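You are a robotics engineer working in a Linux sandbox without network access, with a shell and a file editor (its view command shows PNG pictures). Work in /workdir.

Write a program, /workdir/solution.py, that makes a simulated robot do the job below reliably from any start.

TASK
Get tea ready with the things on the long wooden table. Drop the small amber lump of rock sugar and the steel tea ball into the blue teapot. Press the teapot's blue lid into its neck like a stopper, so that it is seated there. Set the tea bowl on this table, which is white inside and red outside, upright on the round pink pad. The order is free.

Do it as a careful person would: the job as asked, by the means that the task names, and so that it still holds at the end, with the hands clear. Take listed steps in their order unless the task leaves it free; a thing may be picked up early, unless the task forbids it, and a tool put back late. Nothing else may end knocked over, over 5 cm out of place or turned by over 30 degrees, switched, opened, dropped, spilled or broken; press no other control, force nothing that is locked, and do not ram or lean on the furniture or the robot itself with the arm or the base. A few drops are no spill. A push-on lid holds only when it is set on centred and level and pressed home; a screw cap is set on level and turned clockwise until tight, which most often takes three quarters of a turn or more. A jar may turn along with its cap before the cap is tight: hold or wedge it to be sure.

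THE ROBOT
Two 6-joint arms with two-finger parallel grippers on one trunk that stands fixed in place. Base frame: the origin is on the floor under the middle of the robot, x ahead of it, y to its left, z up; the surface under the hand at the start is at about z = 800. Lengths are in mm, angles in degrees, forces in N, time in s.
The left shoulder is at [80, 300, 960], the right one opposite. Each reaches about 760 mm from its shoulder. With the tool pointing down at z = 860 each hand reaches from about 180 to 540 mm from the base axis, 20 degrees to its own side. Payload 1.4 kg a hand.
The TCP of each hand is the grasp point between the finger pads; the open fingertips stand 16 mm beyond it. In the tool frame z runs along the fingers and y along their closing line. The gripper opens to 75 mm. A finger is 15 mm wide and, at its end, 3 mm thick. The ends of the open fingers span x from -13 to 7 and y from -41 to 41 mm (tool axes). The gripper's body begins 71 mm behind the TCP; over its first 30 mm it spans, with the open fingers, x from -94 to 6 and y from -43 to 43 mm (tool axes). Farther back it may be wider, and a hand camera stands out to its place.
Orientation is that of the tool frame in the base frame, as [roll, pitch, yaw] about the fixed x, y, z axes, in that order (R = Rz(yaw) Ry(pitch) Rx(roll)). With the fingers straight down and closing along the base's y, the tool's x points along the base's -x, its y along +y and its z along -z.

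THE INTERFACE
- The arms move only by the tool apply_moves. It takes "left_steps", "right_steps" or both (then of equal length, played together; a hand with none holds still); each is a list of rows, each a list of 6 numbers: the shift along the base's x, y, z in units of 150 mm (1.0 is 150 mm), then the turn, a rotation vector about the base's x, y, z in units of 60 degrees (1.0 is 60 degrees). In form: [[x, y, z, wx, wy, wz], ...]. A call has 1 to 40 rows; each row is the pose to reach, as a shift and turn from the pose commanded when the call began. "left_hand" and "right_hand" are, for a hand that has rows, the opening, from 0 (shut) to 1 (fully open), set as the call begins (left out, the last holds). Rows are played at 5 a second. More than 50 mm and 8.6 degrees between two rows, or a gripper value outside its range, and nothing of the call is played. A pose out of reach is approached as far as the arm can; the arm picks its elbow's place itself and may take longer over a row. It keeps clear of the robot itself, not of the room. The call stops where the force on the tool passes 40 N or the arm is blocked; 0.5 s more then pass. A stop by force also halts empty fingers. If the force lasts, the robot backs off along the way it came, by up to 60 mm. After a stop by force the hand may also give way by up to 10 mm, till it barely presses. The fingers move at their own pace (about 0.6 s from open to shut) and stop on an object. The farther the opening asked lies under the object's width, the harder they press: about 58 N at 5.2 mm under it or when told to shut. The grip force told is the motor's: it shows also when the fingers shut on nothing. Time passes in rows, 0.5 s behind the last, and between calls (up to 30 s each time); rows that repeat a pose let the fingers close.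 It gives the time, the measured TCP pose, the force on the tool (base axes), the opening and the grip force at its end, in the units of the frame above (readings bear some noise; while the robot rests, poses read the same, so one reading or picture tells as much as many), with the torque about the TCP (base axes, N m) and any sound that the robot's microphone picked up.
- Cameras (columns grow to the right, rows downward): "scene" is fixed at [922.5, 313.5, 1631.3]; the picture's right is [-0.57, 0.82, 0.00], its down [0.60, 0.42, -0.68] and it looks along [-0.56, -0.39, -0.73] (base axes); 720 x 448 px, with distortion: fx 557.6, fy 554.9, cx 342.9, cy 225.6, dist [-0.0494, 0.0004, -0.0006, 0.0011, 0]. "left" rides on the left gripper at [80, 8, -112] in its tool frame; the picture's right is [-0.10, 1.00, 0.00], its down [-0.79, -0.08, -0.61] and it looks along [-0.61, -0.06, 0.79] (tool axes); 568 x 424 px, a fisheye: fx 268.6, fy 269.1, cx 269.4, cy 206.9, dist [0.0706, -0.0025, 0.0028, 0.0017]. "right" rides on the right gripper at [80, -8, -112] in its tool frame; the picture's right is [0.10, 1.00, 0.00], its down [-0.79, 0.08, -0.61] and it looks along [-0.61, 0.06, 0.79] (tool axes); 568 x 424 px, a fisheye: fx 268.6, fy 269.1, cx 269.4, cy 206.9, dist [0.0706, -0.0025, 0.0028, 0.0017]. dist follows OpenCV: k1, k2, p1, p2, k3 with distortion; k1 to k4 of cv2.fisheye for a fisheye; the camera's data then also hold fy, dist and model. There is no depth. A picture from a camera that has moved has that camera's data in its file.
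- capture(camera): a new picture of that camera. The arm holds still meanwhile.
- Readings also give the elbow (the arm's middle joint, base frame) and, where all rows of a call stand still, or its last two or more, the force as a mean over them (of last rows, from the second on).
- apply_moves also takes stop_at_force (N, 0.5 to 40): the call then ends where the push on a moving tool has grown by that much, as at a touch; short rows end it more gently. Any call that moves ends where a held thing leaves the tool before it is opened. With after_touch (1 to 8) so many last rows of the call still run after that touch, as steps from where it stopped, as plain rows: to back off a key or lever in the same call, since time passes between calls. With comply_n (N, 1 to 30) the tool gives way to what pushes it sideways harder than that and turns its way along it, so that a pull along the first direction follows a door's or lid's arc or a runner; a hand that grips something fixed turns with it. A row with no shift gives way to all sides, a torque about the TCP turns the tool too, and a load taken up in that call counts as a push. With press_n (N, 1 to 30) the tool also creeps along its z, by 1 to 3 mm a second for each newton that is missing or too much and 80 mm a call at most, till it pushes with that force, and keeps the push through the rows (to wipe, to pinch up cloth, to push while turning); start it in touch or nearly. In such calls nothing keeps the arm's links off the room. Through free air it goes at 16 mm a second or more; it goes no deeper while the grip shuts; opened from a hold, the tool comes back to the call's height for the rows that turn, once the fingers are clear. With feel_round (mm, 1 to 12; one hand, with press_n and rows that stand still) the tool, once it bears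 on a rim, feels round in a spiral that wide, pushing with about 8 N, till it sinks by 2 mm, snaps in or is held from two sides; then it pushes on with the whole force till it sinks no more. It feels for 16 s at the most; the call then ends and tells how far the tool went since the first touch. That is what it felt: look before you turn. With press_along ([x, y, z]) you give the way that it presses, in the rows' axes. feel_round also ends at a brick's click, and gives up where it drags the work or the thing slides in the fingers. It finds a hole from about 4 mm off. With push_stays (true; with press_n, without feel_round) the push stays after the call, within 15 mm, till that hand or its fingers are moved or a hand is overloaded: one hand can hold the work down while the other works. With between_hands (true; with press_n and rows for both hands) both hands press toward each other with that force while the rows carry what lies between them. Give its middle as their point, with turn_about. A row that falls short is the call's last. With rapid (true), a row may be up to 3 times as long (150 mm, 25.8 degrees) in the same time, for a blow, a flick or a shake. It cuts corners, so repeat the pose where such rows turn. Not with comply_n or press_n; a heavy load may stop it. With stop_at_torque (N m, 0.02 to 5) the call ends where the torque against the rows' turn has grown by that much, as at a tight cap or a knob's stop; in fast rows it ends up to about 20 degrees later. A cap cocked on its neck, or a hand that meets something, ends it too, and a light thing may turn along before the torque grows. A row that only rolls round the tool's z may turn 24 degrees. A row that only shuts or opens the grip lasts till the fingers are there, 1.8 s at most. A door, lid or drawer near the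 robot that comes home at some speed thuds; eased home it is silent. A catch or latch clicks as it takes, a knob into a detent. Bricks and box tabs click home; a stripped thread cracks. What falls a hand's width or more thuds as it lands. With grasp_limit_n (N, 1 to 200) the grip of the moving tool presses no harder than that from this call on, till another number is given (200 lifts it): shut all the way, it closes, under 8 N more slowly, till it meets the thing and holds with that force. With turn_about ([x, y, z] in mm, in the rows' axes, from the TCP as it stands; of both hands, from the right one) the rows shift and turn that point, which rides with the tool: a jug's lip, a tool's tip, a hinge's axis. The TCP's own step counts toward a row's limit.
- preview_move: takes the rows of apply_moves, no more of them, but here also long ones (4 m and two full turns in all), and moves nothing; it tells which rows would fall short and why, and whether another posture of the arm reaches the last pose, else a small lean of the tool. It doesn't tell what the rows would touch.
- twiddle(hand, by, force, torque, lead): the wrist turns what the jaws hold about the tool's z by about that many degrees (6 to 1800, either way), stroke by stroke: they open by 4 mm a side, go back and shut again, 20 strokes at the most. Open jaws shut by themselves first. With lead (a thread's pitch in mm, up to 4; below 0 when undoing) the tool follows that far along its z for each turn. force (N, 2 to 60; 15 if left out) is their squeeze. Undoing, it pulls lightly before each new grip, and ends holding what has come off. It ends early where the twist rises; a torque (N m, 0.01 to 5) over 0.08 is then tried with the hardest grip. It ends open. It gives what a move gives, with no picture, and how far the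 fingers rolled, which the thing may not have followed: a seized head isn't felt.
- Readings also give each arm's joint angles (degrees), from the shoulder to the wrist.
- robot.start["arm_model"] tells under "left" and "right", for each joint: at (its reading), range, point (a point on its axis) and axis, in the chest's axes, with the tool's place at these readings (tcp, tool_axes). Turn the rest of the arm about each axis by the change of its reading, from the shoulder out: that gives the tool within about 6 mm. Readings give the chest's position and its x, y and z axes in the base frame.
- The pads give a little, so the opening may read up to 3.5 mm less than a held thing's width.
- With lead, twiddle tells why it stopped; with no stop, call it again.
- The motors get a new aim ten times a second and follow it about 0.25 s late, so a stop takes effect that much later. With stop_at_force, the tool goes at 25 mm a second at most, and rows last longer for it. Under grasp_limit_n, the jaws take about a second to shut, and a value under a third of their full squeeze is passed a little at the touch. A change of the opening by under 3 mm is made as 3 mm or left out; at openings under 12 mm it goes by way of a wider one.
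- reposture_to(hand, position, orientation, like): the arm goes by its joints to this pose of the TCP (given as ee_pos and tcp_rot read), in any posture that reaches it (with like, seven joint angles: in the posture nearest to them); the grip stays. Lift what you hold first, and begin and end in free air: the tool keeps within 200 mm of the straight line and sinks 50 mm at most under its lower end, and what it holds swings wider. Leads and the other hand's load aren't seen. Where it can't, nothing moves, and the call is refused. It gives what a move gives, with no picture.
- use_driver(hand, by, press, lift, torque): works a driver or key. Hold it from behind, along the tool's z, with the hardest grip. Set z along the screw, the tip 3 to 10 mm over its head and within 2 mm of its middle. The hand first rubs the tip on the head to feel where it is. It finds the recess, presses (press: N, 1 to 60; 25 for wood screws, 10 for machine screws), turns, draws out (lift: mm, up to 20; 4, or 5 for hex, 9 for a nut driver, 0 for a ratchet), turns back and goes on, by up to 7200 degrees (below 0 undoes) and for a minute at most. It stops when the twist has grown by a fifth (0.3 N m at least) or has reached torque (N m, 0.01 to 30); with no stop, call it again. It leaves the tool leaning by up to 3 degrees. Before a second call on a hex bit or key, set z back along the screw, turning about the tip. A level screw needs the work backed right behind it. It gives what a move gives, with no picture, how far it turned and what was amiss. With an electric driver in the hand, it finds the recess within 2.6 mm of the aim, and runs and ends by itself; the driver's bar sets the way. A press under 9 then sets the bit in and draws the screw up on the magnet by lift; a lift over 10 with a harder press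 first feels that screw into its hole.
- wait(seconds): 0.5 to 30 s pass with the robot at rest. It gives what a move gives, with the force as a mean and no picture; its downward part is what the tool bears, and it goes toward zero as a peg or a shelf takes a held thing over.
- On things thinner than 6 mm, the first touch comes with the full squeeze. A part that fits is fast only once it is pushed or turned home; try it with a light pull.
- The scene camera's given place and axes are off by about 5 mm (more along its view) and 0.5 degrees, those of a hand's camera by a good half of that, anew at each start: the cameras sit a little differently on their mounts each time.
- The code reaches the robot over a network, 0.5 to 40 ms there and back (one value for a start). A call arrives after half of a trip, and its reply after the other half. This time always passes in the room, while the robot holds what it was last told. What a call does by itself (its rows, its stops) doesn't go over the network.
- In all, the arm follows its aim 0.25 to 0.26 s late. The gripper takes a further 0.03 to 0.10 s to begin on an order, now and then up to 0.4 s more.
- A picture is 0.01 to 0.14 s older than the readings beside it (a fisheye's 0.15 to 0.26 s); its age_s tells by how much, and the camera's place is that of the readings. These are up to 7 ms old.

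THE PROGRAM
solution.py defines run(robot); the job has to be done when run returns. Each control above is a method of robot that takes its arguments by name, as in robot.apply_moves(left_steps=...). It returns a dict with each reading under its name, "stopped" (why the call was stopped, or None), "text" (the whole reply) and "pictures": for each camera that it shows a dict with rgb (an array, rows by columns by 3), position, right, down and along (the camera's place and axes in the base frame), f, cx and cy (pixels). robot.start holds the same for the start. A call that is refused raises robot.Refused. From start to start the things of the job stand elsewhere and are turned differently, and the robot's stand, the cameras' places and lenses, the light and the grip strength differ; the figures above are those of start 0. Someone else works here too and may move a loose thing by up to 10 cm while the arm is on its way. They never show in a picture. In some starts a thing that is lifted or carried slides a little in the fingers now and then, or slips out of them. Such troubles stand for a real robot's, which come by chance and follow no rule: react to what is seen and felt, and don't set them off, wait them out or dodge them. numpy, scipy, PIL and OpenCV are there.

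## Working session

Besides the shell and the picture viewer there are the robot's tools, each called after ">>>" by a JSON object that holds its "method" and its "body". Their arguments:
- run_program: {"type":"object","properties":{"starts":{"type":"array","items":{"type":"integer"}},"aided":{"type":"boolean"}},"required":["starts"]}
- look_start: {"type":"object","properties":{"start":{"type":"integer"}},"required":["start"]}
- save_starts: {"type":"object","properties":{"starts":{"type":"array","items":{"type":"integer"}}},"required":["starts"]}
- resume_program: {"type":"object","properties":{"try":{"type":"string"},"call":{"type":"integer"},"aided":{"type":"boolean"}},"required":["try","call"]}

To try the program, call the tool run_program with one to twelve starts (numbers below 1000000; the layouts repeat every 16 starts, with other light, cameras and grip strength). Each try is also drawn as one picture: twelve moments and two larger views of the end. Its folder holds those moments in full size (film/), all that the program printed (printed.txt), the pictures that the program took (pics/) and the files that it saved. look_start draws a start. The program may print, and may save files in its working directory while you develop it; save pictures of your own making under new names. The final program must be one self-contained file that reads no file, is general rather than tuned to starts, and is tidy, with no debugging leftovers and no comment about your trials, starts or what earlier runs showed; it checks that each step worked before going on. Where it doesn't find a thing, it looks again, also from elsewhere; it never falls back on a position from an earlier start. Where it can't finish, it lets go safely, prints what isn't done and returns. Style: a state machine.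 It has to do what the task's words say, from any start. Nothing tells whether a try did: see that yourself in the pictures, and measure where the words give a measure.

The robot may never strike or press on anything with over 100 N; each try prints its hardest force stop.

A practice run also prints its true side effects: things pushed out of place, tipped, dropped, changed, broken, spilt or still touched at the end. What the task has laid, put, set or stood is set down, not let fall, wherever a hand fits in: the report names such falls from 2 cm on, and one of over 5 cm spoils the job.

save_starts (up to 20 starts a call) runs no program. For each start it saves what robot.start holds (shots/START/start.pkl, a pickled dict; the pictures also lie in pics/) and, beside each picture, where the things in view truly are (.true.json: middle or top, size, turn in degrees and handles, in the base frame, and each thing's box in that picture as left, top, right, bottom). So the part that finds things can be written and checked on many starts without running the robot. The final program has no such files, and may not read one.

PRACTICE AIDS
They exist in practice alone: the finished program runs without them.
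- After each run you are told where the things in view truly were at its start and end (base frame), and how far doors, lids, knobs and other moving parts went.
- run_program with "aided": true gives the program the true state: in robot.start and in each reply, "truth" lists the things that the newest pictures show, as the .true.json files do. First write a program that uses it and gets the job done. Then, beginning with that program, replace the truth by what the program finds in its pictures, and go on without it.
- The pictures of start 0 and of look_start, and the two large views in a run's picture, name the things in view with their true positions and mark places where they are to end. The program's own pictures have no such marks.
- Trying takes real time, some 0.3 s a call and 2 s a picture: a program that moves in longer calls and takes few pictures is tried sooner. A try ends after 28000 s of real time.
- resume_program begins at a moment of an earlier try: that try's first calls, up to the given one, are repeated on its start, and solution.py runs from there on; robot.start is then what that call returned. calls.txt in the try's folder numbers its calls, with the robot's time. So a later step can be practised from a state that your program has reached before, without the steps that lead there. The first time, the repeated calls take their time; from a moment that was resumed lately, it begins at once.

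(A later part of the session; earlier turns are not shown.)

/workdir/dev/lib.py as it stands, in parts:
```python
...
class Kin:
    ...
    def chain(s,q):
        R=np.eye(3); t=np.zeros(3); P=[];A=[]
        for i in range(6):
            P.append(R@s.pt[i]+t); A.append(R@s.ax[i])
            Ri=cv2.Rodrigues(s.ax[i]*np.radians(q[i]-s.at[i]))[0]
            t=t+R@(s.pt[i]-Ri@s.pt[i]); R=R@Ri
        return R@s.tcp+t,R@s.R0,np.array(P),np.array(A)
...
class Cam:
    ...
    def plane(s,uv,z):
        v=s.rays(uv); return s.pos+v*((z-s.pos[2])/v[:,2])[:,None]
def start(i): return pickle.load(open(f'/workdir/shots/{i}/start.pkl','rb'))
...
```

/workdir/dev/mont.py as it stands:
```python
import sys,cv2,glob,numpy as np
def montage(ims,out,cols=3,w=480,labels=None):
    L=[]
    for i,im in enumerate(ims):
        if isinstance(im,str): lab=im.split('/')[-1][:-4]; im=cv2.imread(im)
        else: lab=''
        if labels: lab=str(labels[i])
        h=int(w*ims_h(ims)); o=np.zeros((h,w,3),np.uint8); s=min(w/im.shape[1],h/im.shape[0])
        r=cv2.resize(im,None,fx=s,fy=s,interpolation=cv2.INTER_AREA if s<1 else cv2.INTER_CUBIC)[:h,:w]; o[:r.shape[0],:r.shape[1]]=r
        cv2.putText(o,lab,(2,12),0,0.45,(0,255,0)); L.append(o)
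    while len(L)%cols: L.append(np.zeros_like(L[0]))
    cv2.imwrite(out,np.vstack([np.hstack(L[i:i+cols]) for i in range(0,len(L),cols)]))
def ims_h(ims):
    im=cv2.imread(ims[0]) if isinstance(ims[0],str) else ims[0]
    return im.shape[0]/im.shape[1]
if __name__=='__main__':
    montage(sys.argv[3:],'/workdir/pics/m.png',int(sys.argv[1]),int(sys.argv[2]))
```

View /workdir/pics/m.png

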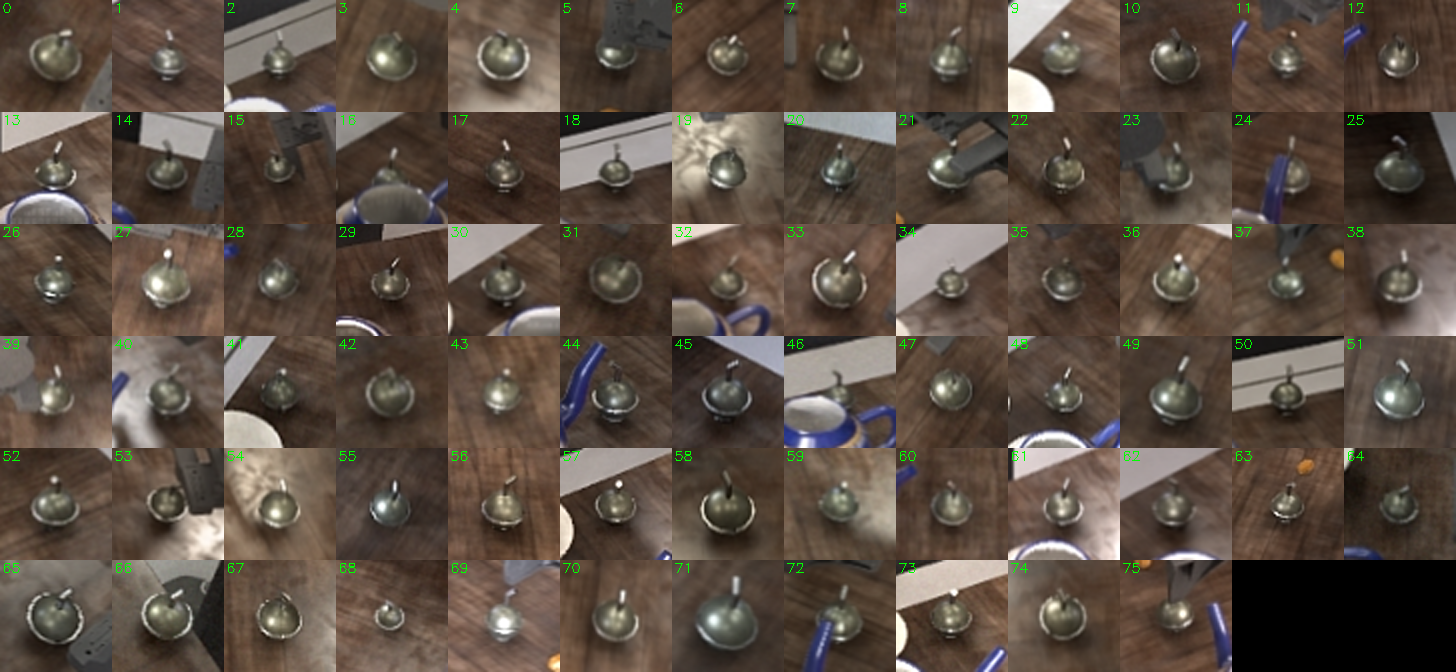

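```bash
mkdir -p /workdir/src; cd /workdir/src; cat > a_geom.py <<'E'
"""Get tea ready: sugar and tea ball into the teapot, lid pressed home, bowl onto the pad.

The arms' readings are off by degrees, so each hand picture is matched to the wood grain of the
table, which gives the hand's true pose.  Things are found by their outlines, poses are chosen for
reach and clearance, and a state machine does and checks one step after the other.
Lengths are in mm, angles in degrees, forces in N.
"""
import itertools
from dataclasses import dataclass, field

import cv2
import numpy as np
from scipy.spatial.transform import Rotation

TABLE = 800.0
SIDES = ("left", "right")
UP = np.array([0.0, 0.0, 1.0])
DOWN = np.diag([-1.0, 1.0, -1.0])
FULL_GAP = 75.0


class Setback(Exception):
    """A step did not go as planned; the state machine looks again and tries anew."""


# ---------------------------------------------------------------------------------------------
# Geometry
# ---------------------------------------------------------------------------------------------

def turn(vector):
    """Rotation matrices for rotation vectors."""
    return Rotation.from_rotvec(np.array(vector, float), degrees=True).as_matrix()


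def turn_of(matrix):
    """Rotation vectors for rotation matrices."""
    return Rotation.from_matrix(matrix).as_rotvec(degrees=True)


def about(axis, angles):
    """Rotation matrices about the x (0), y (1) or z (2) axis."""
    return turn(np.multiply.outer(angles, np.eye(3)[axis]))


def length(v):
    return np.linalg.norm(v, axis=-1)


def unit(v):
    return v / (length(v)[..., None] + 1e-12)


def angle_between(a, b):
    return np.degrees(np.arccos(np.clip(np.sum(unit(a) * unit(b), -1), -1, 1)))


def ramp(x, low, high):
    return np.clip((x - low) / (high - low), 0, 1)


def circle(count):
    """Unit vectors round the z axis."""
    a = np.arange(count) * 2 * np.pi / count
    return np.stack([np.cos(a), np.sin(a), 0 * a], -1)


def box(xs, ys, zs):
    return np.array(list(itertools.product(xs, ys, zs)), float)


def filled(corners):
    """The corners of a convex body, and points on the lines between them."""
    between = [a + t * (b - a) for a, b in itertools.combinations(corners, 2) for t in (.25, .5, .75)]
    return np.unique(np.round(np.vstack([corners, between]), 1), axis=0)


@dataclass
class Pose:
    """A position and an orientation, or a stack of them."""
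    p: np.ndarray
    R: np.ndarray

    def __matmul__(self, other):
        return Pose(self.p + self.R @ other.p, self.R @ other.R)

    def __getitem__(self, index):
        return Pose(self.p[index], self.R[index])

    def inverse(self):
        return Pose(-self.R.T @ self.p, self.R.T)

    def place(self, points):
        """Points of this frame in the outer frame."""
        points = np.asarray(points, float)
        if points.ndim == 1:
            return self.p + self.R @ points
        return self.p[..., None, :] + points @ np.swapaxes(self.R, -1, -2)

    def shifted(self, shift):
        return Pose(self.p + shift, self.R)

    def moved(self, step):
        """The pose after a shift (step[:3]) and a turn about its own point (step[3:])."""
        return Pose(self.p + step[:3], turn(step[3:]) @ self.R)

    def step_to(self, other):
        return np.r_[other.p - self.p, turn_of(other.R @ self.R.T)]


def standing_at(xy):
    return Pose(np.array([xy[0], xy[1], TABLE]), np.eye(3))


def hand_parts(gap):
    """Convex parts of a gripper in the tool frame: two fingers, body, wrist, camera, its stalk."""
    half = gap / 2
    finger = np.array([[6.5, half, 16], [0, half, 16], [6.5, half + 3, 16], [0, half + 3, 16],
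                       [6.5, half, -60], [-62, half, -60], [6.5, half + 25, -60], [-62, half + 25, -60]])
    wide = max(half + 25, 45)
    return [filled(part) for part in (
        finger, finger * [1, -1, 1], box((-94, 7), (-wide, wide), (-58, -101)),
        box((-100, -10), (-35, 35), (-101, -265)), box((62, 98), (-24, 24), (-97, -132)),
        np.vstack([box((-15,), (-12, 12), (-135, -160)), box((75,), (-15, 15), (-115, -135))]))]


# ---------------------------------------------------------------------------------------------
# Kinematics
# ---------------------------------------------------------------------------------------------

class Chain:
    """One arm's joints: azimuth, shoulder, elbow bend, wrist pitch, wrist yaw and roll."""

    LOW = np.array([-140.0, -80.0, 0.0, -88.0, -88.0, -118.0])
    HIGH = np.array([140.0, 118.0, 161.0, 88.0, 88.0, 118.0])
    MASSES = (1.4, 1.0, 0.8, 0.7)

    def __init__(self, start, side):
        model = start["arm_model"][side]
        points = np.array(model["point"]) + start["chest position"]
        tcp = np.array(model["tcp"]) + start["chest position"]
        tool = np.array(model["tool_axes"])
        root, shoulder, _, elbow, pitch, yaw, roll = points
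        wrist = roll + tool[2] * ((yaw - roll) @ tool[2])
        self.root = np.array([root[0], root[1], shoulder[2]])
        self.offset = length((shoulder - root)[:2])
        self.links = (length(elbow - shoulder), length(pitch - elbow), length(wrist - pitch))
        self.tcp = tool @ (tcp - wrist)

    def skeleton(self, q):
        """The tool's pose, and a point on each joint's axis, and those axes."""
        swing = about(2, q[0])
        frames = [swing @ about(1, a) for a in np.cumsum(q[1:4])]
        points = [self.root, self.root + swing[:, 0] * self.offset]
        for frame, link in zip(frames, self.links):
            points.append(points[-1] + frame[:, 2] * link)
        R = frames[2] @ about(0, q[4]) @ about(2, q[5])
        axes = [UP] + [swing[:, 1]] * 3 + [frames[2][:, 0], R[:, 2]]
        return Pose(points[-1] + R @ self.tcp, R), np.array(points + points[-1:]), np.array(axes)

    def forward(self, q):
        return self.skeleton(q)[0]

    def inverse(self, pose):
        """Joint angles for a pose or a stack of poses; out of reach, the elbow's bend is below 0."""
        wrist = pose.p - pose.R @ self.tcp - self.root
        azimuth = np.degrees(np.arctan2(wrist[..., 1], wrist[..., 0]))
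        local = about(2, -azimuth) @ pose.R
        z = local[..., 2]
        pitch = np.degrees(np.arctan2(z[..., 0], z[..., 2])) % 360
        yaw = -np.degrees(np.arcsin(np.clip(z[..., 1], -1, 1)))
        rest = about(0, -yaw) @ about(1, -pitch) @ local
        roll = np.degrees(np.arctan2(rest[..., 1, 0], rest[..., 0, 0]))
        upper, fore, last = self.links
        out = length(wrist[..., :2]) - self.offset - last * np.sin(np.radians(pitch))
        high = wrist[..., 2] - last * np.cos(np.radians(pitch))
        cosine = (out ** 2 + high ** 2 - upper ** 2 - fore ** 2) / (2 * upper * fore)
        bend = np.arccos(np.clip(cosine, -1, 1))
        shoulder = np.degrees(np.arctan2(out, high)
                              - np.arctan2(fore * np.sin(bend), upper + fore * np.cos(bend)))
        bend = np.degrees(bend) - 100 * np.maximum(cosine - 1, 0)
        return np.stack([azimuth, shoulder, bend, pitch - shoulder - bend, yaw, roll], -1)

    def slack(self, q):
        """How far the joints are from their ends; a straight elbow counts as such an end."""
        room = np.minimum(q - self.LOW, self.HIGH - q)
        room[..., 2] = np.minimum((q[..., 2] - 8) / 2.5, self.HIGH[2] - q[..., 2])
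        return room.min(-1)

    def weight_torques(self, q):
        """About what the arm's own weight puts on each joint, in N m."""
        tool, points, axes = self.skeleton(q)
        centres = (points[1:3].mean(0), points[2:4].mean(0), points[4], tool.place([-35, 0, -90]))
        torques = np.zeros(6)
        for last, mass, centre in zip((1, 2, 4, 5), self.MASSES, centres):
            lever = np.cross(centre - points[:last + 1], -UP)
            torques[:last + 1] += 9.81e-3 * mass * np.sum(lever * axes[:last + 1], -1)
        return torques


E
cat > b_view.py <<'E'
# ---------------------------------------------------------------------------------------------
# Pictures
# ---------------------------------------------------------------------------------------------

def sample(image, uv):
    """The image's values at pixel positions; 0 outside it."""
    flat = np.asarray(uv, np.float32).reshape(-1, 2)
    count = len(flat)
    padded = np.resize(flat, (count // 1024 + 1, 1024, 2)) if count else np.zeros((1, 1, 2), np.float32)
    return cv2.remap(image, padded, None, cv2.INTER_LINEAR).ravel()[:count].reshape(uv.shape[:-1])


class View:
    """A picture, its camera, and which of its pixels the robot leaves clear."""

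    def __init__(self, picture):
        self.rgb = np.asarray(picture["rgb"], np.float32)
        axes = np.array([picture["right"], picture["down"], picture["along"]], float).T
        self.given = Pose(np.array(picture["position"], float), turn(turn_of(axes)))
        self.pose = self.given
        self.focal = np.array([picture["f"], picture.get("fy", picture["f"])])
        self.centre = np.array([picture["cx"], picture["cy"]])
        self.dist = np.array(picture.get("dist", np.zeros(5)), float)
        self.fisheye = picture.get("model") == "fisheye"
        self.clear = np.zeros(self.rgb.shape[:2], np.float32)
        self.clear[2:-2, 2:-2] = 1
        if self.fisheye:
            rows, columns = np.indices(self.clear.shape)
            self.clear[np.hypot(columns - self.centre[0], rows - self.centre[1]) > 1.13 * self.focal[0]] = 0
        self.maps = {}

    def project(self, points, pose=None):
        pose = pose or self.pose
        x, y, z = np.moveaxis((points - pose.p) @ pose.R, -1, 0)
        k = self.dist
        if self.fisheye:
            r = np.hypot(x, y) + 1e-9
            angle = np.minimum(np.arctan2(r, z), 1.45)
            s = angle * angle
            gain = angle * (1 + s * (k[0] + s * (k[1] + s * (k[2] + s * k[3])))) / r
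            u, v = x * gain, y * gain
        else:
            z = np.maximum(z, 0.6 * np.hypot(x, y) + 1e-6)
            x, y = x / z, y / z
            s = x * x + y * y
            gain = 1 + s * (k[0] + s * (k[1] + s * k[4]))
            u = x * gain + 2 * k[2] * x * y + k[3] * (s + 2 * x * x)
            v = y * gain + 2 * k[3] * x * y + k[2] * (s + 2 * y * y)
        return np.stack([u, v], -1) * self.focal + self.centre

    def pixel_size(self, points):
        """The width of a pixel at these points."""
        return length(points - self.pose.p) / self.focal[0]

    def without(self, bodies, clear=None, border=3):
        """The clear pixels, less those that show any of these convex bodies."""
        clear = (self.clear if clear is None else clear).copy()
        for points in bodies:
            if ((points - self.pose.p) @ self.pose.R[:, 2]).max() > 0:
                hull = cv2.convexHull(np.round(self.project(points)).astype(np.int32))
                cv2.fillConvexPoly(clear, hull, 0)
                cv2.polylines(clear, [hull], True, 0, 2 * border + 1)
        return clear

    def logs(self):
        """Logarithms of red over green, blue over green, and of the brightness."""
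        if "logs" not in self.maps:
            r, g, b = np.moveaxis(np.log(cv2.GaussianBlur(self.rgb, (0, 0), 1.1) + 4), -1, 0)
            self.maps["logs"] = (r - g, b - g, (r + g + b) / 3)
        return self.maps["logs"]

    def likeness(self, colour):
        """How much each pixel looks like the colour; a step of 1 is a full edge."""
        if colour not in self.maps:
            red, blue, light = self.logs()
            self.maps[colour] = np.float32({
                "blue": lambda: ramp(blue - red, -0.03, 0.3),
                "pink": lambda: ramp(red, 0.38, 0.55) * ramp(blue, -0.2, -0.05),
                "amber": lambda: ramp(-blue, 0.35, 0.6) * ramp(red, 0.12, 0.25) * ramp(-red, -0.75, -0.6),
                "white": lambda: (light - np.abs(red) - np.abs(blue)) / 0.6,
                "steel": lambda: -(red + 0.6 * blue) / 0.14,
                "finger": lambda: -(red - blue) / 0.25 - light / 0.8,
            }[colour]())
        return self.maps[colour]

    def contrast(self, colour):
        """A linear mix of the channels that falls by about 1 from the colour to the table."""
        if (colour,) not in self.maps:
            mix = {"blue": (-1 / 60, 0, 1 / 60), "pink": (1 / 80, -1 / 80, 0), "white": (0, 0, 1 / 80),
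                   "amber": (1 / 90, 1 / 90, -1 / 45)}.get(colour)
            self.maps[colour,] = (self.likeness(colour) if mix is None else
                                  cv2.GaussianBlur(self.rgb @ np.float32(mix), (0, 0), 0.7))
        return self.maps[colour,]


def outward(uv):
    """Outward normals of closed outlines whose points run against the clock, seen from the camera."""
    tangent = unit(np.roll(uv, -1, -2) - np.roll(uv, 1, -2))
    return np.stack([-tangent[..., 1], tangent[..., 0]], -1)


def find_edges(image, clear, uv, normals, reach):
    """For each point, the offset along its normal to where the image falls most, and that fall."""
    offsets = np.arange(-reach - 1.5, reach + 1.51, 0.5)
    line = uv[:, None] + normals[:, None] * offsets[:, None]
    profile, free = sample(image, line), sample(clear, line) > 0.99
    fall = (profile[:, :-4] - profile[:, 4:]) * (free[:, :-4] & free[:, 4:])
    offsets = offsets[2:-2]
    best = np.argmax((fall * (1 - 0.4 * (offsets / (reach + 1)) ** 2))[:, 1:-1], 1) + 1
    rows = np.arange(len(uv))
    before, peak, after = fall[rows, best - 1], fall[rows, best], fall[rows, best + 1]
    fine = np.clip(0.25 * (before - after) / np.minimum(before - 2 * peak + after, -1e-6), -0.5, 0.5)
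    return offsets[best] + fine, peak * (peak >= np.maximum(before, after))


def fit_edges(predict, spread, reaches, weakest=0.1):
    """Fit a model's parameters, which start at 0 with this spread, to edges in pictures.

    predict(x) lists (image, clear, points, normals, usable) for each outline.  Returns the
    parameters, the share of the usable points that lie on an edge, and how many were usable.
    """
    spread = np.array(spread, float)
    x = np.zeros(len(spread))
    for reach in reaches:
        outlines = predict(x)
        uv, normals = (np.vstack([o[i] for o in outlines]) for i in (2, 3))
        usable = np.concatenate([o[4] & (sample(o[1], o[2]) > 0.99) for o in outlines])
        offset, fall = np.hstack([find_edges(*o[:4], reach) for o in outlines])
        slopes = np.stack([np.sum((np.vstack([o[2] for o in predict(x + d)]) - uv) * normals, -1)
                           for d in 0.02 * np.diag(spread)], -1) / 0.02
        trust = usable * ramp(fall, weakest / 2, weakest * 2) / 0.8 ** 2
        step = np.zeros(len(x))
        for scale in np.geomspace(reach, max(0.5, reach / 6), 6):
            weight = trust / (1 + ((offset - slopes @ step) / scale) ** 2)
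            step = np.linalg.solve((slopes.T * weight) @ slopes + np.eye(len(x)),
                                   (slopes.T * weight) @ offset - x / spread)
        x = x + step * spread
    on_edge = usable & (fall > weakest) & (np.abs(offset - slopes @ step) < 1.5)
    return x, on_edge.sum() / max(usable.sum(), 1), int(usable.sum())


E
cat > ../dev/t_kin.py <<'E'
import sys,pickle; sys.path.insert(0,'/workdir/dev')
exec(open('/workdir/src/a_geom.py').read()+open('/workdir/src/b_view.py').read())
from mont import montage
L=pickle.load(open('/workdir/runs/002_start0/log.pkl','rb'))
def rd(o,s): return Pose(np.array(o[s+'_ee_pos']),Rotation.from_euler('xyz',o[s+'_tcp_rot'],degrees=True).as_matrix())
for s in SIDES:
    ch=Chain(L[0][2],s); print(ch.root,ch.offset,ch.links,ch.tcp); D=[]
    for n,k,o in L:
        if 'left_ee_pos' in o:
            q=ch.inverse(rd(o,s)); j=np.array(o[s+'_joint angles'])[[0,1,3,4,5,6]]; D.append(np.r_[q,j,abs(ch.forward(q).step_to(rd(o,s))).max()])
    D=np.array(D); print([np.polyfit(D[:,6+i],D[:,i],1).round(2) for i in range(6)],D[:,12].max())
ims=[]
for n,k,o in L:
    if 'left_ee_pos' in o: last=o
    if n=='capture' and k['camera']=='scene' and abs(last['time']-72.3)<0.2 or n=='capture' and k['camera']=='scene' and abs(last['time']-14.6)<0.2:
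        v=View(o['pictures']['scene']); im=cv2.resize(v.rgb.astype(np.uint8)[...,::-1],None,fx=2,fy=2)
        for s in SIDES:
            for part in hand_parts(75): cv2.polylines(im,[cv2.convexHull((v.project(rd(last,s).place(part))*2).astype(np.int32))],True,(0,255,0))
        cv2.polylines(im,[cv2.convexHull((v.project(box((-20,150),(-370,370),(860,915)))*2).astype(np.int32))],True,(0,255,255))
        ims.append(im)
L3=pickle.load(open('/workdir/runs/003_start0/log.pkl','rb')); H=[]
for i,(n,k,o) in enumerate(L3):
    if 'left_ee_pos' in o: last=o
    if i in (55,84,88):
        s=k['camera']; v=View(o['pictures'][s]); im=(255*(v.rgb/255)**.6).astype(np.uint8)[...,::-1].copy()
        for part in hand_parts(last['left_finger_gap'])[:6 if i==88 else 4]: cv2.polylines(im,[cv2.convexHull((v.project(rd(last,'left').place(part))).astype(np.int32))],True,(0,255,0))
        H.append(im)
H=np.hstack(H); top=np.hstack([ims[0][:750,450:1302],ims[1][:750,100:952]])
cv2.imwrite('/workdir/pics/m.png',np.vstack([top,H]))
E
python3 ../dev/t_kin.py
```

```text
[ 60.1 300.2 959.9] 20.00024999843751 (np.float64(263.9910036345937), np.float64(252.23857754118427), np.float64(73.98985865119047)) [4.39300625e+01 1.29808477e-02 1.66309803e+02]
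[array([-1.  , -0.03]), array([ 1.  , -0.04]), array([  1.  , -13.61]), array([ 1.  , 13.68]), array([-1.  , 90.07]), array([-1.  , -0.03])] 3.410605131648481e-13
[  60.1 -299.8  959.9] 20.00024999843751 (np.float64(263.9918369950102), np.float64(252.28335260179185), np.float64(73.9764723036742)) [4.40178602e+01 1.08714630e-02 1.66332450e+02]
[array([ 1.  , -0.05]), array([ 1.  , -0.02]), array([  1.  , -13.52]), array([ 1.  , 13.72]), array([  1.  , -89.84]), array([ 1.  , -0.04])] 3.410605131648481e-13
```

View /workdir/pics/m.png

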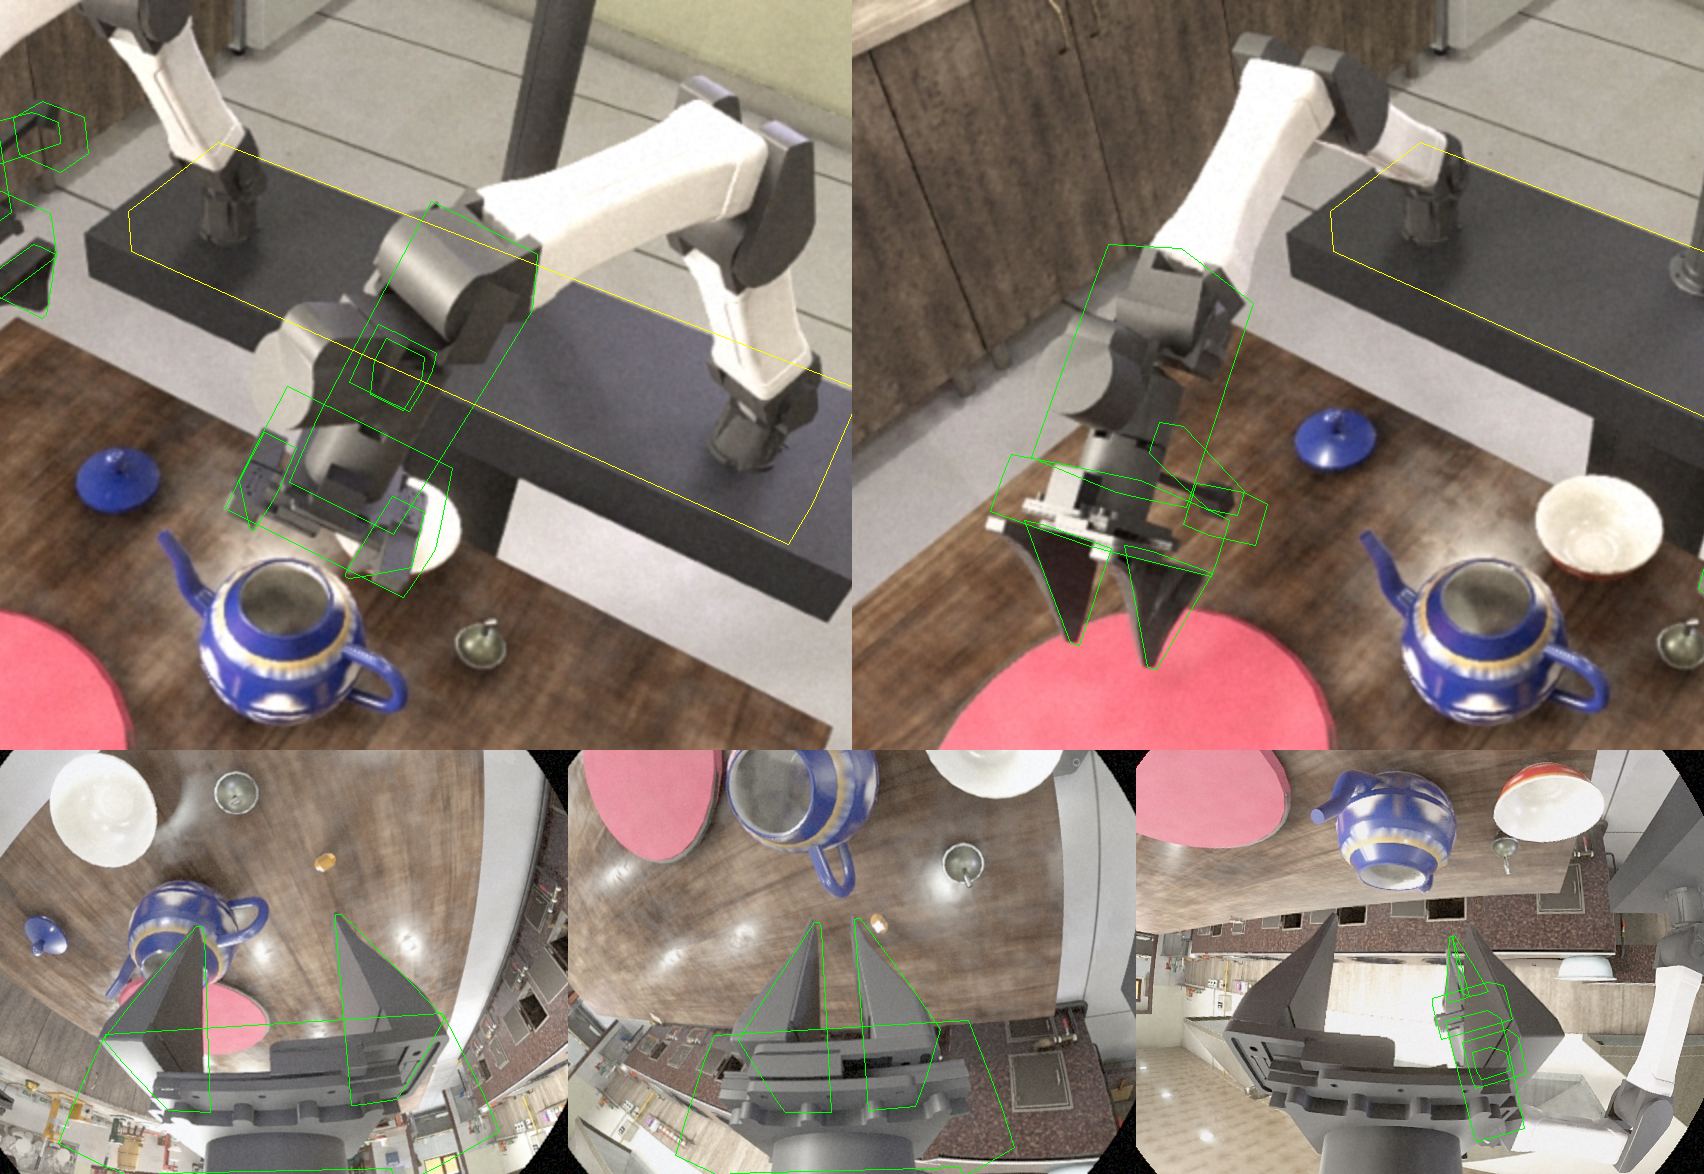

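```bash
cd /workdir/src; python3 - <<'E'
s=open('a_geom.py').read()
s=s.replace("""        box((-100, -10), (-35, 35), (-101, -265)), box((62, 98), (-24, 24), (-97, -132)),
        np.vstack([box((-15,), (-12, 12), (-135, -160)), box((75,), (-15, 15), (-115, -135))]))]""","""        np.vstack([box((-78, -10), (-34, 34), (-101,)), box((-125, -5), (-60, 60), (-140, -265))]),
        box((64, 100), (-26, 26), (-100, -140)),
        np.vstack([box((-15,), (-12, 12), (-115, -160)), box((75,), (-18, 18), (-115, -150))]))]""")
open('a_geom.py','w').write(s)
E
cat > c_atlas.py <<'E'
# ---------------------------------------------------------------------------------------------
# The hands' true poses, from the table's grain
# ---------------------------------------------------------------------------------------------

FINGER_OUTLINE = np.array([[-44.0, 0.0, -38.0], [-12.5, 0.0, 0.0], [0.0, 0.0, 15.5], [6.0, 0.0, 16.0],
                           [6.0, 2.5, 16.0], [6.0, 5.0, -5.0], [6.0, 18.0, -42.0]])


def fit_mount(views, mount, gap):
    """The camera's pose in the tool frame, from the outlines of the open fingers."""
    ends = FINGER_OUTLINE + [0, gap / 2, 0]
    line = np.vstack([np.linspace(a, b, int(length(b - a) / 2) + 1, endpoint=False)
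                      for a, b in zip(ends, ends[1:])])
    usable = np.r_[False, np.ones(len(line) - 2, bool), False]

    def predict(x):
        outlines = [views[0].project(points, mount.moved(x)) for points in (line, line[::-1] * [1, -1, 1])]
        return [(view.contrast("finger"), np.ones_like(view.clear), uv, outward(uv), usable)
                for view in views for uv in outlines]

    x, share, _ = fit_edges(predict, [2.0] * 3 + [0.2] * 3, (14, 8, 4, 3), weakest=0.2)
    return mount.moved(x) if share > 0.3 else mount


class Linkage:
    """How an arm's true joints differ from the read ones: by offsets and by sag under weight."""

    SPREAD = np.array([1.0, 1.0, 1.0, 2.5, 2.5, 2.5, 0.06, 0.1, 0.4, 0.4, 1.0, 1.0, 2.0])

    def __init__(self, chain, mount):
        self.chain, self.mount = chain, mount
        self.errors = np.zeros(len(self.SPREAD))
        self.anchor = None

    def bend(self, q):
        return self.errors[:6] + np.r_[0, self.errors[6:10] * self.chain.weight_torques(q)[1:5], 0]

    def modelled(self, q):
        return self.chain.forward(q + self.bend(q)).shifted(self.errors[10:])

    def slopes(self, q):
        """How the camera's pose changes with the errors."""
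        tool, points, axes = self.chain.skeleton(q + self.bend(q))
        joints = np.vstack([np.radians(np.cross(axes, tool.place(self.mount.p) - points)).T, axes.T])
        return np.hstack([joints, (joints * self.chain.weight_torques(q))[:, 1:5], np.eye(6)[:, :3]])

    def rest(self, q):
        """What the last picture showed beyond the model; it fades with the distance from there."""
        if self.anchor is None:
            return np.zeros(6)
        return self.anchor[1] * np.exp(-np.sum((q - self.anchor[0]) ** 2) / 40.0 ** 2)

    def true_pose(self, q):
        return self.modelled(q).moved(self.rest(q))

    def joints(self, pose):
        """The joint readings at which the tool truly has this pose."""
        q = self.chain.inverse(pose)
        for _ in range(2):
            q = self.chain.inverse(pose.moved(-self.rest(q)).shifted(-self.errors[10:])) - self.bend(q)
        return q


def table_slopes(eye, points):
    """How the places that a camera sees on the table change with its pose."""
    ray = points - eye
    motions = np.concatenate([np.broadcast_to(np.eye(3), (len(ray), 3, 3)),
                              np.radians(np.cross(np.eye(3), ray[:, None]))], 1)
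    return np.swapaxes(motions[..., :2] - motions[..., 2:] * (ray[:, :2] / ray[:, 2:])[:, None], 1, 2)


class Grain:
    """The wood grain in a view, laid out on the table's plane."""

    CORNER, CELL, SHAPE = np.array([190.0, -720.0]), 1.5, (512, 960)

    def __init__(self, view):
        self.view, self.pose = view, view.pose
        points = self.points(np.moveaxis(np.indices(np.array(self.SHAPE) // 4), 0, -1) * 4 + 1.5)
        uv = view.project(points)
        blur = view.pixel_size(points) * length(points - view.pose.p) / max(view.pose.p[2] - TABLE, 1)
        red, blue, light = view.logs()
        usable = (sample(view.clear, uv) > 0.99) & (blur < 6)
        woody = usable & (np.abs(sample(red, uv) - 0.24) < 0.16) & (np.abs(sample(blue, uv) + 0.2) < 0.25)
        usual = [np.median(sample(m, uv[woody])) if woody.any() else 9 for m in (red, blue, light)]
        wood = np.uint8((np.abs(red - usual[0]) < 0.17) & (np.abs(blue - usual[1]) < 0.25)
                        & (np.abs(light - usual[2] + 0.1) < 0.8))
        wood = cv2.erode(cv2.morphologyEx(wood, cv2.MORPH_CLOSE, np.ones((3, 3))), np.ones((7, 7)))
        uv = cv2.resize(np.float32(uv), self.SHAPE[::-1])
        mask = np.float32(cv2.remap(wood * view.clear, uv, None, cv2.INTER_NEAREST)
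                          * cv2.resize(np.float32(usable), self.SHAPE[::-1]) > 0.99)

        def smooth(image, cells):
            return (cv2.GaussianBlur(image * mask, (0, 0), cells)
                    / (cv2.GaussianBlur(mask, (0, 0), cells) + 1e-4))

        shade = cv2.remap(light, uv, None, cv2.INTER_LINEAR)
        detail = smooth(shade, 0.7) - smooth(shade, 6)
        self.texture = np.float16(mask * detail / np.sqrt(smooth(detail ** 2, 8) + 1e-4))
        self.mask = mask > 0

    def points(self, cells):
        return np.concatenate([self.CORNER + cells * self.CELL, np.full_like(cells[..., :1], TABLE)], -1)

    def now(self, points):
        """Where these points of the layout lie by the view's present pose."""
        pose = self.view.pose
        ray = (points - self.pose.p) @ self.pose.R @ pose.R.T
        return pose.p + ray * (TABLE - pose.p[2]) / np.minimum(ray[:, 2:], -1)

    def compare(self, other, shrink, half, reach):
        """Places on the table, and how well the grain there fits the other's for each small shift."""
        mine, theirs, both = (cv2.resize(np.float32(a), None, fx=1 / shrink, fy=1 / shrink,
                                         interpolation=cv2.INTER_AREA)
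                              for a in (self.texture, other.texture, self.mask & other.mask))
        shared = cv2.blur(both, (2 * half + 1,) * 2)
        edge = half + reach
        cells = [(i, j) for i in range(edge, mine.shape[0] - edge, half)
                 for j in range(edge, mine.shape[1] - edge, half) if shared[i, j] > 0.65]
        fits = [cv2.matchTemplate(theirs[i - edge:i + edge + 1, j - edge:j + edge + 1],
                                  mine[i - half:i + half + 1, j - half:j + half + 1], cv2.TM_CCORR_NORMED)
                for i, j in cells]
        return (self.points((np.reshape(cells, (-1, 2)) + 0.5) * shrink - 0.5),
                np.reshape(fits, (-1, 2 * reach + 1, 2 * reach + 1)))

    def matches(self, other):
        """Pairs of places that show the same grain, and the uncertainty of each along x and y."""
        reach, found = 4, []
        for point, fit in zip(*self.compare(other, 1, 13, reach)):
            i, j = np.unravel_index(fit.argmax(), fit.shape)
            if fit[i, j] > 0.5 and 0 < min(i, j) and max(i, j) < 2 * reach:
                before, after = fit[[i - 1, i], [j, j - 1]], fit[[i + 1, i], [j, j + 1]]
                sharpness = 2 * fit[i, j] - before - after + 1e-4
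                shift = (np.array([i, j]) - reach + 0.5 * (after - before) / sharpness) * self.CELL
                doubt = self.CELL * np.sqrt((1.02 - fit[i, j]) / sharpness / 8) + 0.4
                found.append(np.r_[point, point[:2] + shift, TABLE, doubt])
        return np.split(np.reshape(found, (-1, 8)), (3, 6), 1)


class Atlas:
    """A running estimate of all the cameras' poses and of both arms' errors."""

    SCENE_SPREAD = np.array([4.0] * 3 + [0.4] * 3)
    MODEL_SPREAD = np.array([1.3] * 3 + [0.3] * 3)

    def __init__(self, scene, linkages):
        self.scene, self.linkages = scene, linkages
        self.grains = [Grain(scene)]
        self.first = len(Linkage.SPREAD) * len(linkages)
        self.information = np.diag(np.r_[np.tile(Linkage.SPREAD, len(linkages)), self.SCENE_SPREAD] ** -2)
        self.random = np.random.default_rng(0)

    def columns(self, index):
        return self.first + 6 * index + np.arange(6)

    def shift(self, step):
        for linkage, part in zip(self.linkages, np.split(step[:self.first], len(self.linkages))):
            linkage.errors = linkage.errors + part
        for grain, part in zip(self.grains, step[self.first:].reshape(-1, 6)):
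            grain.view.pose = grain.view.pose.moved(part)

    def equations(self, linkage, q, pairs, scale):
        """Normal equations for the newest view, and how many of its matches agree with them."""
        view, own = self.grains[-1].view, self.columns(len(self.grains) - 1)
        size = len(Linkage.SPREAD)
        miss = (linkage.modelled(q) @ linkage.mount).step_to(view.pose)
        terms = [(np.r_[own, self.linkages.index(linkage) * size + np.arange(size)],
                  np.hstack([np.eye(6), -linkage.slopes(q)]), miss, self.MODEL_SPREAD ** -2)]
        agreeing = 0
        for index, mine, theirs, doubt in pairs:
            other = self.grains[index]
            a, b = self.grains[-1].now(mine), other.now(theirs)
            miss = (a - b)[:, :2]
            off = length(miss / doubt)
            slopes = np.concatenate([table_slopes(view.pose.p, b), -table_slopes(other.view.pose.p, b)], -1)
            weight = 0.3 / doubt ** 2 / (1 + (off[:, None] / scale) ** 2)
            terms.append((np.r_[own, self.columns(index)], slopes.reshape(-1, 12), miss.ravel(), weight.ravel()))
            agreeing += np.sum(off < 1.5)
        matrix, pull = np.zeros_like(self.information), np.zeros(len(self.information))
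        for columns, slopes, miss, weight in terms:
            matrix[np.ix_(columns, columns)] += (slopes.T * weight) @ slopes
            pull[columns] -= (slopes.T * weight) @ miss
        return matrix, pull, agreeing

    def neighbours(self):
        """The scene's grain and the earlier ones that share most of the newest."""
        newest = self.grains[-1].mask[::8, ::8]
        shared = [np.sum(newest & grain.mask[::8, ::8]) for grain in self.grains[1:-1]]
        return [0] + [i + 1 for i in np.argsort(shared)[::-1][:3] if shared[i] > 20]

    def rough_step(self, covariance):
        """The change of the newest view's pose, within its uncertainty, at which its grain fits best."""
        grain, reach, cell = self.grains[-1], 15, 2 * Grain.CELL
        places, fits = (np.concatenate(part) for part in zip(
            *(grain.compare(self.grains[i], 2, 10, reach) for i in self.neighbours())))
        if len(places) < 4:
            return np.zeros(6)
        sheet = np.float32(np.pad(np.maximum(fits, 0) ** 2, ((0, 0), (1, 1), (1, 1)))).reshape(-1, 2 * reach + 3)
        slopes, prior = table_slopes(grain.pose.p, places) / cell, np.linalg.inv(covariance)
        mean, spread = np.zeros(6), 1.5 * covariance
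        for count in (4000, 1500, 1000, 600, 600, 600):
            steps = self.random.multivariate_normal(mean, spread, count)
            cells = np.clip(np.einsum("kij,nj->nki", slopes, steps), -reach - 1, reach + 1) + reach + 1
            cells[..., 0] += np.arange(len(places)) * (2 * reach + 3)
            score = sample(sheet, cells[..., ::-1]).sum(1) - 0.08 * np.sum(steps @ prior * steps, 1)
            best = steps[np.argsort(score)[-25:]]
            mean, spread = best[-8:].mean(0), 1.2 * np.cov(best.T) + 1e-4 * np.eye(6)
        return mean

    def settle(self, linkage, q, pairs, drift):
        """Solve with these matches; drift sums up how far the estimate has moved."""
        for scale in (4, 2, 1, 1):
            matrix, pull, agreeing = self.equations(linkage, q, pairs, scale)
            step = np.linalg.solve(self.information + matrix, pull - self.information @ drift)
            self.shift(step)
            drift += step
        return matrix, agreeing

    def add(self, view, linkage, q):
        """Give a hand camera's view its true pose.  Returns how many matches bear it out."""
        view.pose = linkage.modelled(q) @ linkage.mount
        self.information = np.pad(self.information, (0, 6))
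        self.grains.append(Grain(view))
        matrix = self.equations(linkage, q, [], 1)[0]
        covariance = np.linalg.inv(self.information + matrix)[-6:, -6:]
        drift = np.zeros(len(self.information))
        for _ in range(3):
            step = self.rough_step(covariance)
            view.pose = view.pose.moved(step)
            self.grains[-1] = Grain(view)
            if length(step[:3]) + 4 * length(step[3:]) < 6:
                break
        pairs = [(i, *self.grains[-1].matches(self.grains[i])) for i in self.neighbours()]
        matrix, agreeing = self.settle(linkage, q, pairs, drift)
        if agreeing < max(8, 0.4 * sum(len(pair[1]) for pair in pairs)):
            matrix, agreeing = self.settle(linkage, q, [], drift)
        self.information += matrix
        self.grains[-1] = Grain(view)
        linkage.anchor = (q, linkage.modelled(q).step_to(view.pose @ linkage.mount.inverse()))
        return agreeing


E
cat > ../dev/base.py <<'E'
import sys,pickle,json,glob,time; sys.path.insert(0,'/workdir/dev')
for _f in sorted(glob.glob('/workdir/src/[a-z]_*.py')): exec(compile(open(_f).read(),_f,'exec'))
from mont import montage
from lib import start,truth
np.set_printoptions(suppress=True,linewidth=200,precision=2)
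def rd(o,s): return Pose(np.array(o[s+'_ee_pos']),Rotation.from_euler('xyz',o[s+'_tcp_rot'],degrees=True).as_matrix())
def bgr(v,g=0.7): return (255*(v.rgb/255)**g).astype(np.uint8)[...,::-1].copy()
E
cat > ../dev/t_finger.py <<'E'
exec(open('/workdir/dev/base.py').read())
from scipy.optimize import least_squares
data=[]
for i in range(76):
    d=start(i)
    for s in SIDES:
        v=View(d['pictures'][s]); data.append((s,v,rd(d,s).inverse()@v.given))
nom={s:Pose(np.mean([m.p for t,v,m in data if t==s],0),Rotation.from_matrix([m.R for t,v,m in data if t==s]).mean().as_matrix()) for s in SIDES}
print({s:nom[s].p for s in SIDES},np.std([nom[s].step_to(m) for s,v,m in data],0))
def line(F):
    ends=F+[0,37.5,0]; n=[int(length(b-a)/2)+1 for a,b in zip(FINGER_OUTLINE,FINGER_OUTLINE[1:])]
    l=np.vstack([np.linspace(a,b,k,endpoint=False) for a,b,k in zip(ends,ends[1:],n)]); return l,l[::-1]*[1,-1,1]
free=[(0,0),(1,0),(2,0),(3,0),(4,1),(5,1),(6,1)]
def mk(x):
    F=FINGER_OUTLINE.copy()
    for (a,b),t in zip(free,x): F[a,b]+=t
    F[4,0]=F[3,0]; return F
for it in range(4):
    M=[fit_mount([v],nom[s],75) for s,v,m in data]; X=np.array([nom[s].step_to(m) for (s,v,_),m in zip(data,M)])
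    ok=abs(X).sum(1)>0; print('ok',ok.sum(),'mean',X[ok].mean(0),'std',X[ok].std(0),'max',abs(X).max(0))
    obs=[]
    for (s,v,_),x,k in zip(data,X,ok):
        if not k: continue
        for w,l in enumerate(line(FINGER_OUTLINE)):
            uv=v.project(l,nom[s].moved(x)); n=outward(uv); off,f=find_edges(v.contrast('finger'),np.ones_like(v.clear),uv,n,4); g=f>0.2; g[[0,-1]]=False
            obs.append((v,nom[s].moved(x-X[ok].mean(0)),w,uv+n*off[:,None],n,g))
    def fun(x):
        ls=line(mk(x)); return np.concatenate([np.sum((v.project(ls[w],m)-t)*n,1)[g] for v,m,w,t,n,g in obs]+[x*0.3])
    r=least_squares(fun,np.zeros(7),loss='cauchy',f_scale=0.7); FINGER_OUTLINE=mk(r.x); print(np.median(abs(r.fun)))
print(FINGER_OUTLINE.round(1).tolist())
ims=[]
for k in np.r_[np.argsort(-length(X[:,:3]))[:8],np.where(~ok)[0][:4]].astype(int):
    s,v,_=data[k]; o=cv2.resize(bgr(v,.6)[140:300,110:440],None,fx=2,fy=2)
    for l in line(FINGER_OUTLINE):
        for u in (v.project(l,M[k])-[110,140])*2+.5: cv2.circle(o,tuple(u.round().astype(int)),1,(0,255,0) if ok[k] else (0,0,255),-1)
    ims.append(o)
montage(ims,'/workdir/pics/m.png',3,520)
E
time python3 ../dev/t_finger.py
```

```text
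{'left': array([  80.16,    7.83, -111.69]), 'right': array([  80.05,   -7.95, -111.94])} [0.53 0.53 0.19 0.05 0.06 0.06]
ok 1 mean [-2.97  2.17  4.85  0.1  -0.02 -0.14] std [0. 0. 0. 0. 0. 0.] max [2.97 2.17 4.85 0.1  0.02 0.14]
0.4789642546010101
ok 1 mean [-3.51  2.07  5.62  0.03  0.04 -0.09] std [0. 0. 0. 0. 0. 0.] max [3.51 2.07 5.62 0.03 0.04 0.09]
0.3331199172620114
ok 1 mean [-3.34  1.96  5.43  0.02  0.03 -0.07] std [0. 0. 0. 0. 0. 0.] max [3.34 1.96 5.43 0.02 0.03 0.07]
0.30411360345218347
ok 1 mean [-3.19  1.78  5.38  0.01  0.06 -0.08] std [0. 0. 0. 0. 0. 0.] max [3.19 1.78 5.38 0.01 0.06 0.08]
0.3250977118170363
[[-38.0, 0.0, -38.0], [-15.6, 0.0, 0.0], [-4.4, 0.0, 15.5], [3.8, 0.0, 16.0], [3.8, 4.4, 16.0], [6.0, 5.0, -5.0], [6.0, 16.2, -42.0]]
real	0m10.100s
user	0m7.672s
sys	0m2.332s
```

View /workdir/pics/m.png

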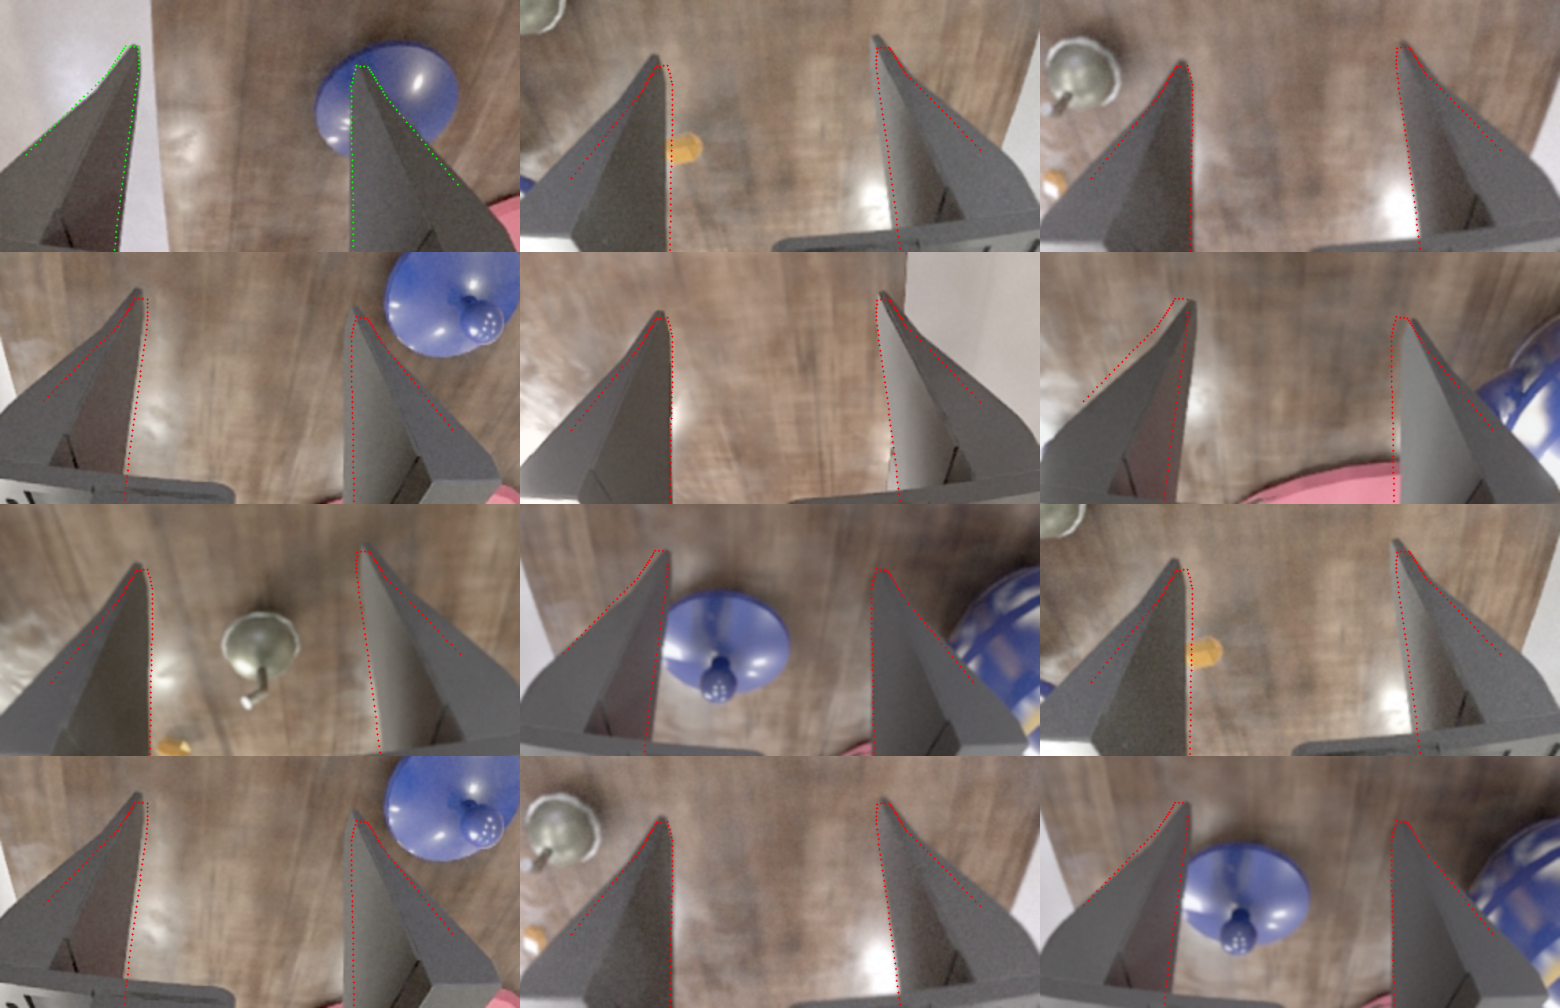

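```bash
cd /workdir/src; sed -i 's/for points in (line, line\[::-1\] \* \[1, -1, 1\])/for points in (line[::-1], line * [1, -1, 1])/' c_atlas.py; sed -i 's/return l,l\[::-1\]\*\[1,-1,1\]/return l[::-1],l*[1,-1,1]/' ../dev/t_finger.py; python3 ../dev/t_finger.py
```

```text
{'left': array([  80.16,    7.83, -111.69]), 'right': array([  80.05,   -7.95, -111.94])} [0.53 0.53 0.19 0.05 0.06 0.06]
ok 152 mean [-0.1   0.5  -1.25 -0.03  0.09  0.01] std [2.21 1.54 2.44 0.07 0.06 0.06] max [7.16 5.17 8.77 0.26 0.22 0.18]
0.8837226168001884
ok 152 mean [ 0.25  0.51 -1.04 -0.06  0.06  0.03] std [2.21 1.54 2.53 0.08 0.07 0.06] max [6.91 5.18 7.94 0.3  0.21 0.23]
0.8696051702098474
ok 152 mean [ 0.18  0.5  -0.85 -0.06  0.06  0.03] std [2.2  1.54 2.52 0.08 0.07 0.06] max [6.93 5.21 8.03 0.29 0.23 0.23]
0.8702367154353505
ok 152 mean [ 0.26  0.51 -0.94 -0.07  0.05  0.02] std [2.21 1.54 2.52 0.09 0.07 0.06] max [6.84 5.16 8.03 0.28 0.25 0.2 ]
0.8688717334069062
[[-42.5, 0.0, -38.0], [-14.0, 0.0, 0.0], [1.0, 0.0, 15.5], [4.5, 0.0, 16.0], [4.5, 3.7, 16.0], [6.0, 5.1, -5.0], [6.0, 18.9, -42.0]]
```

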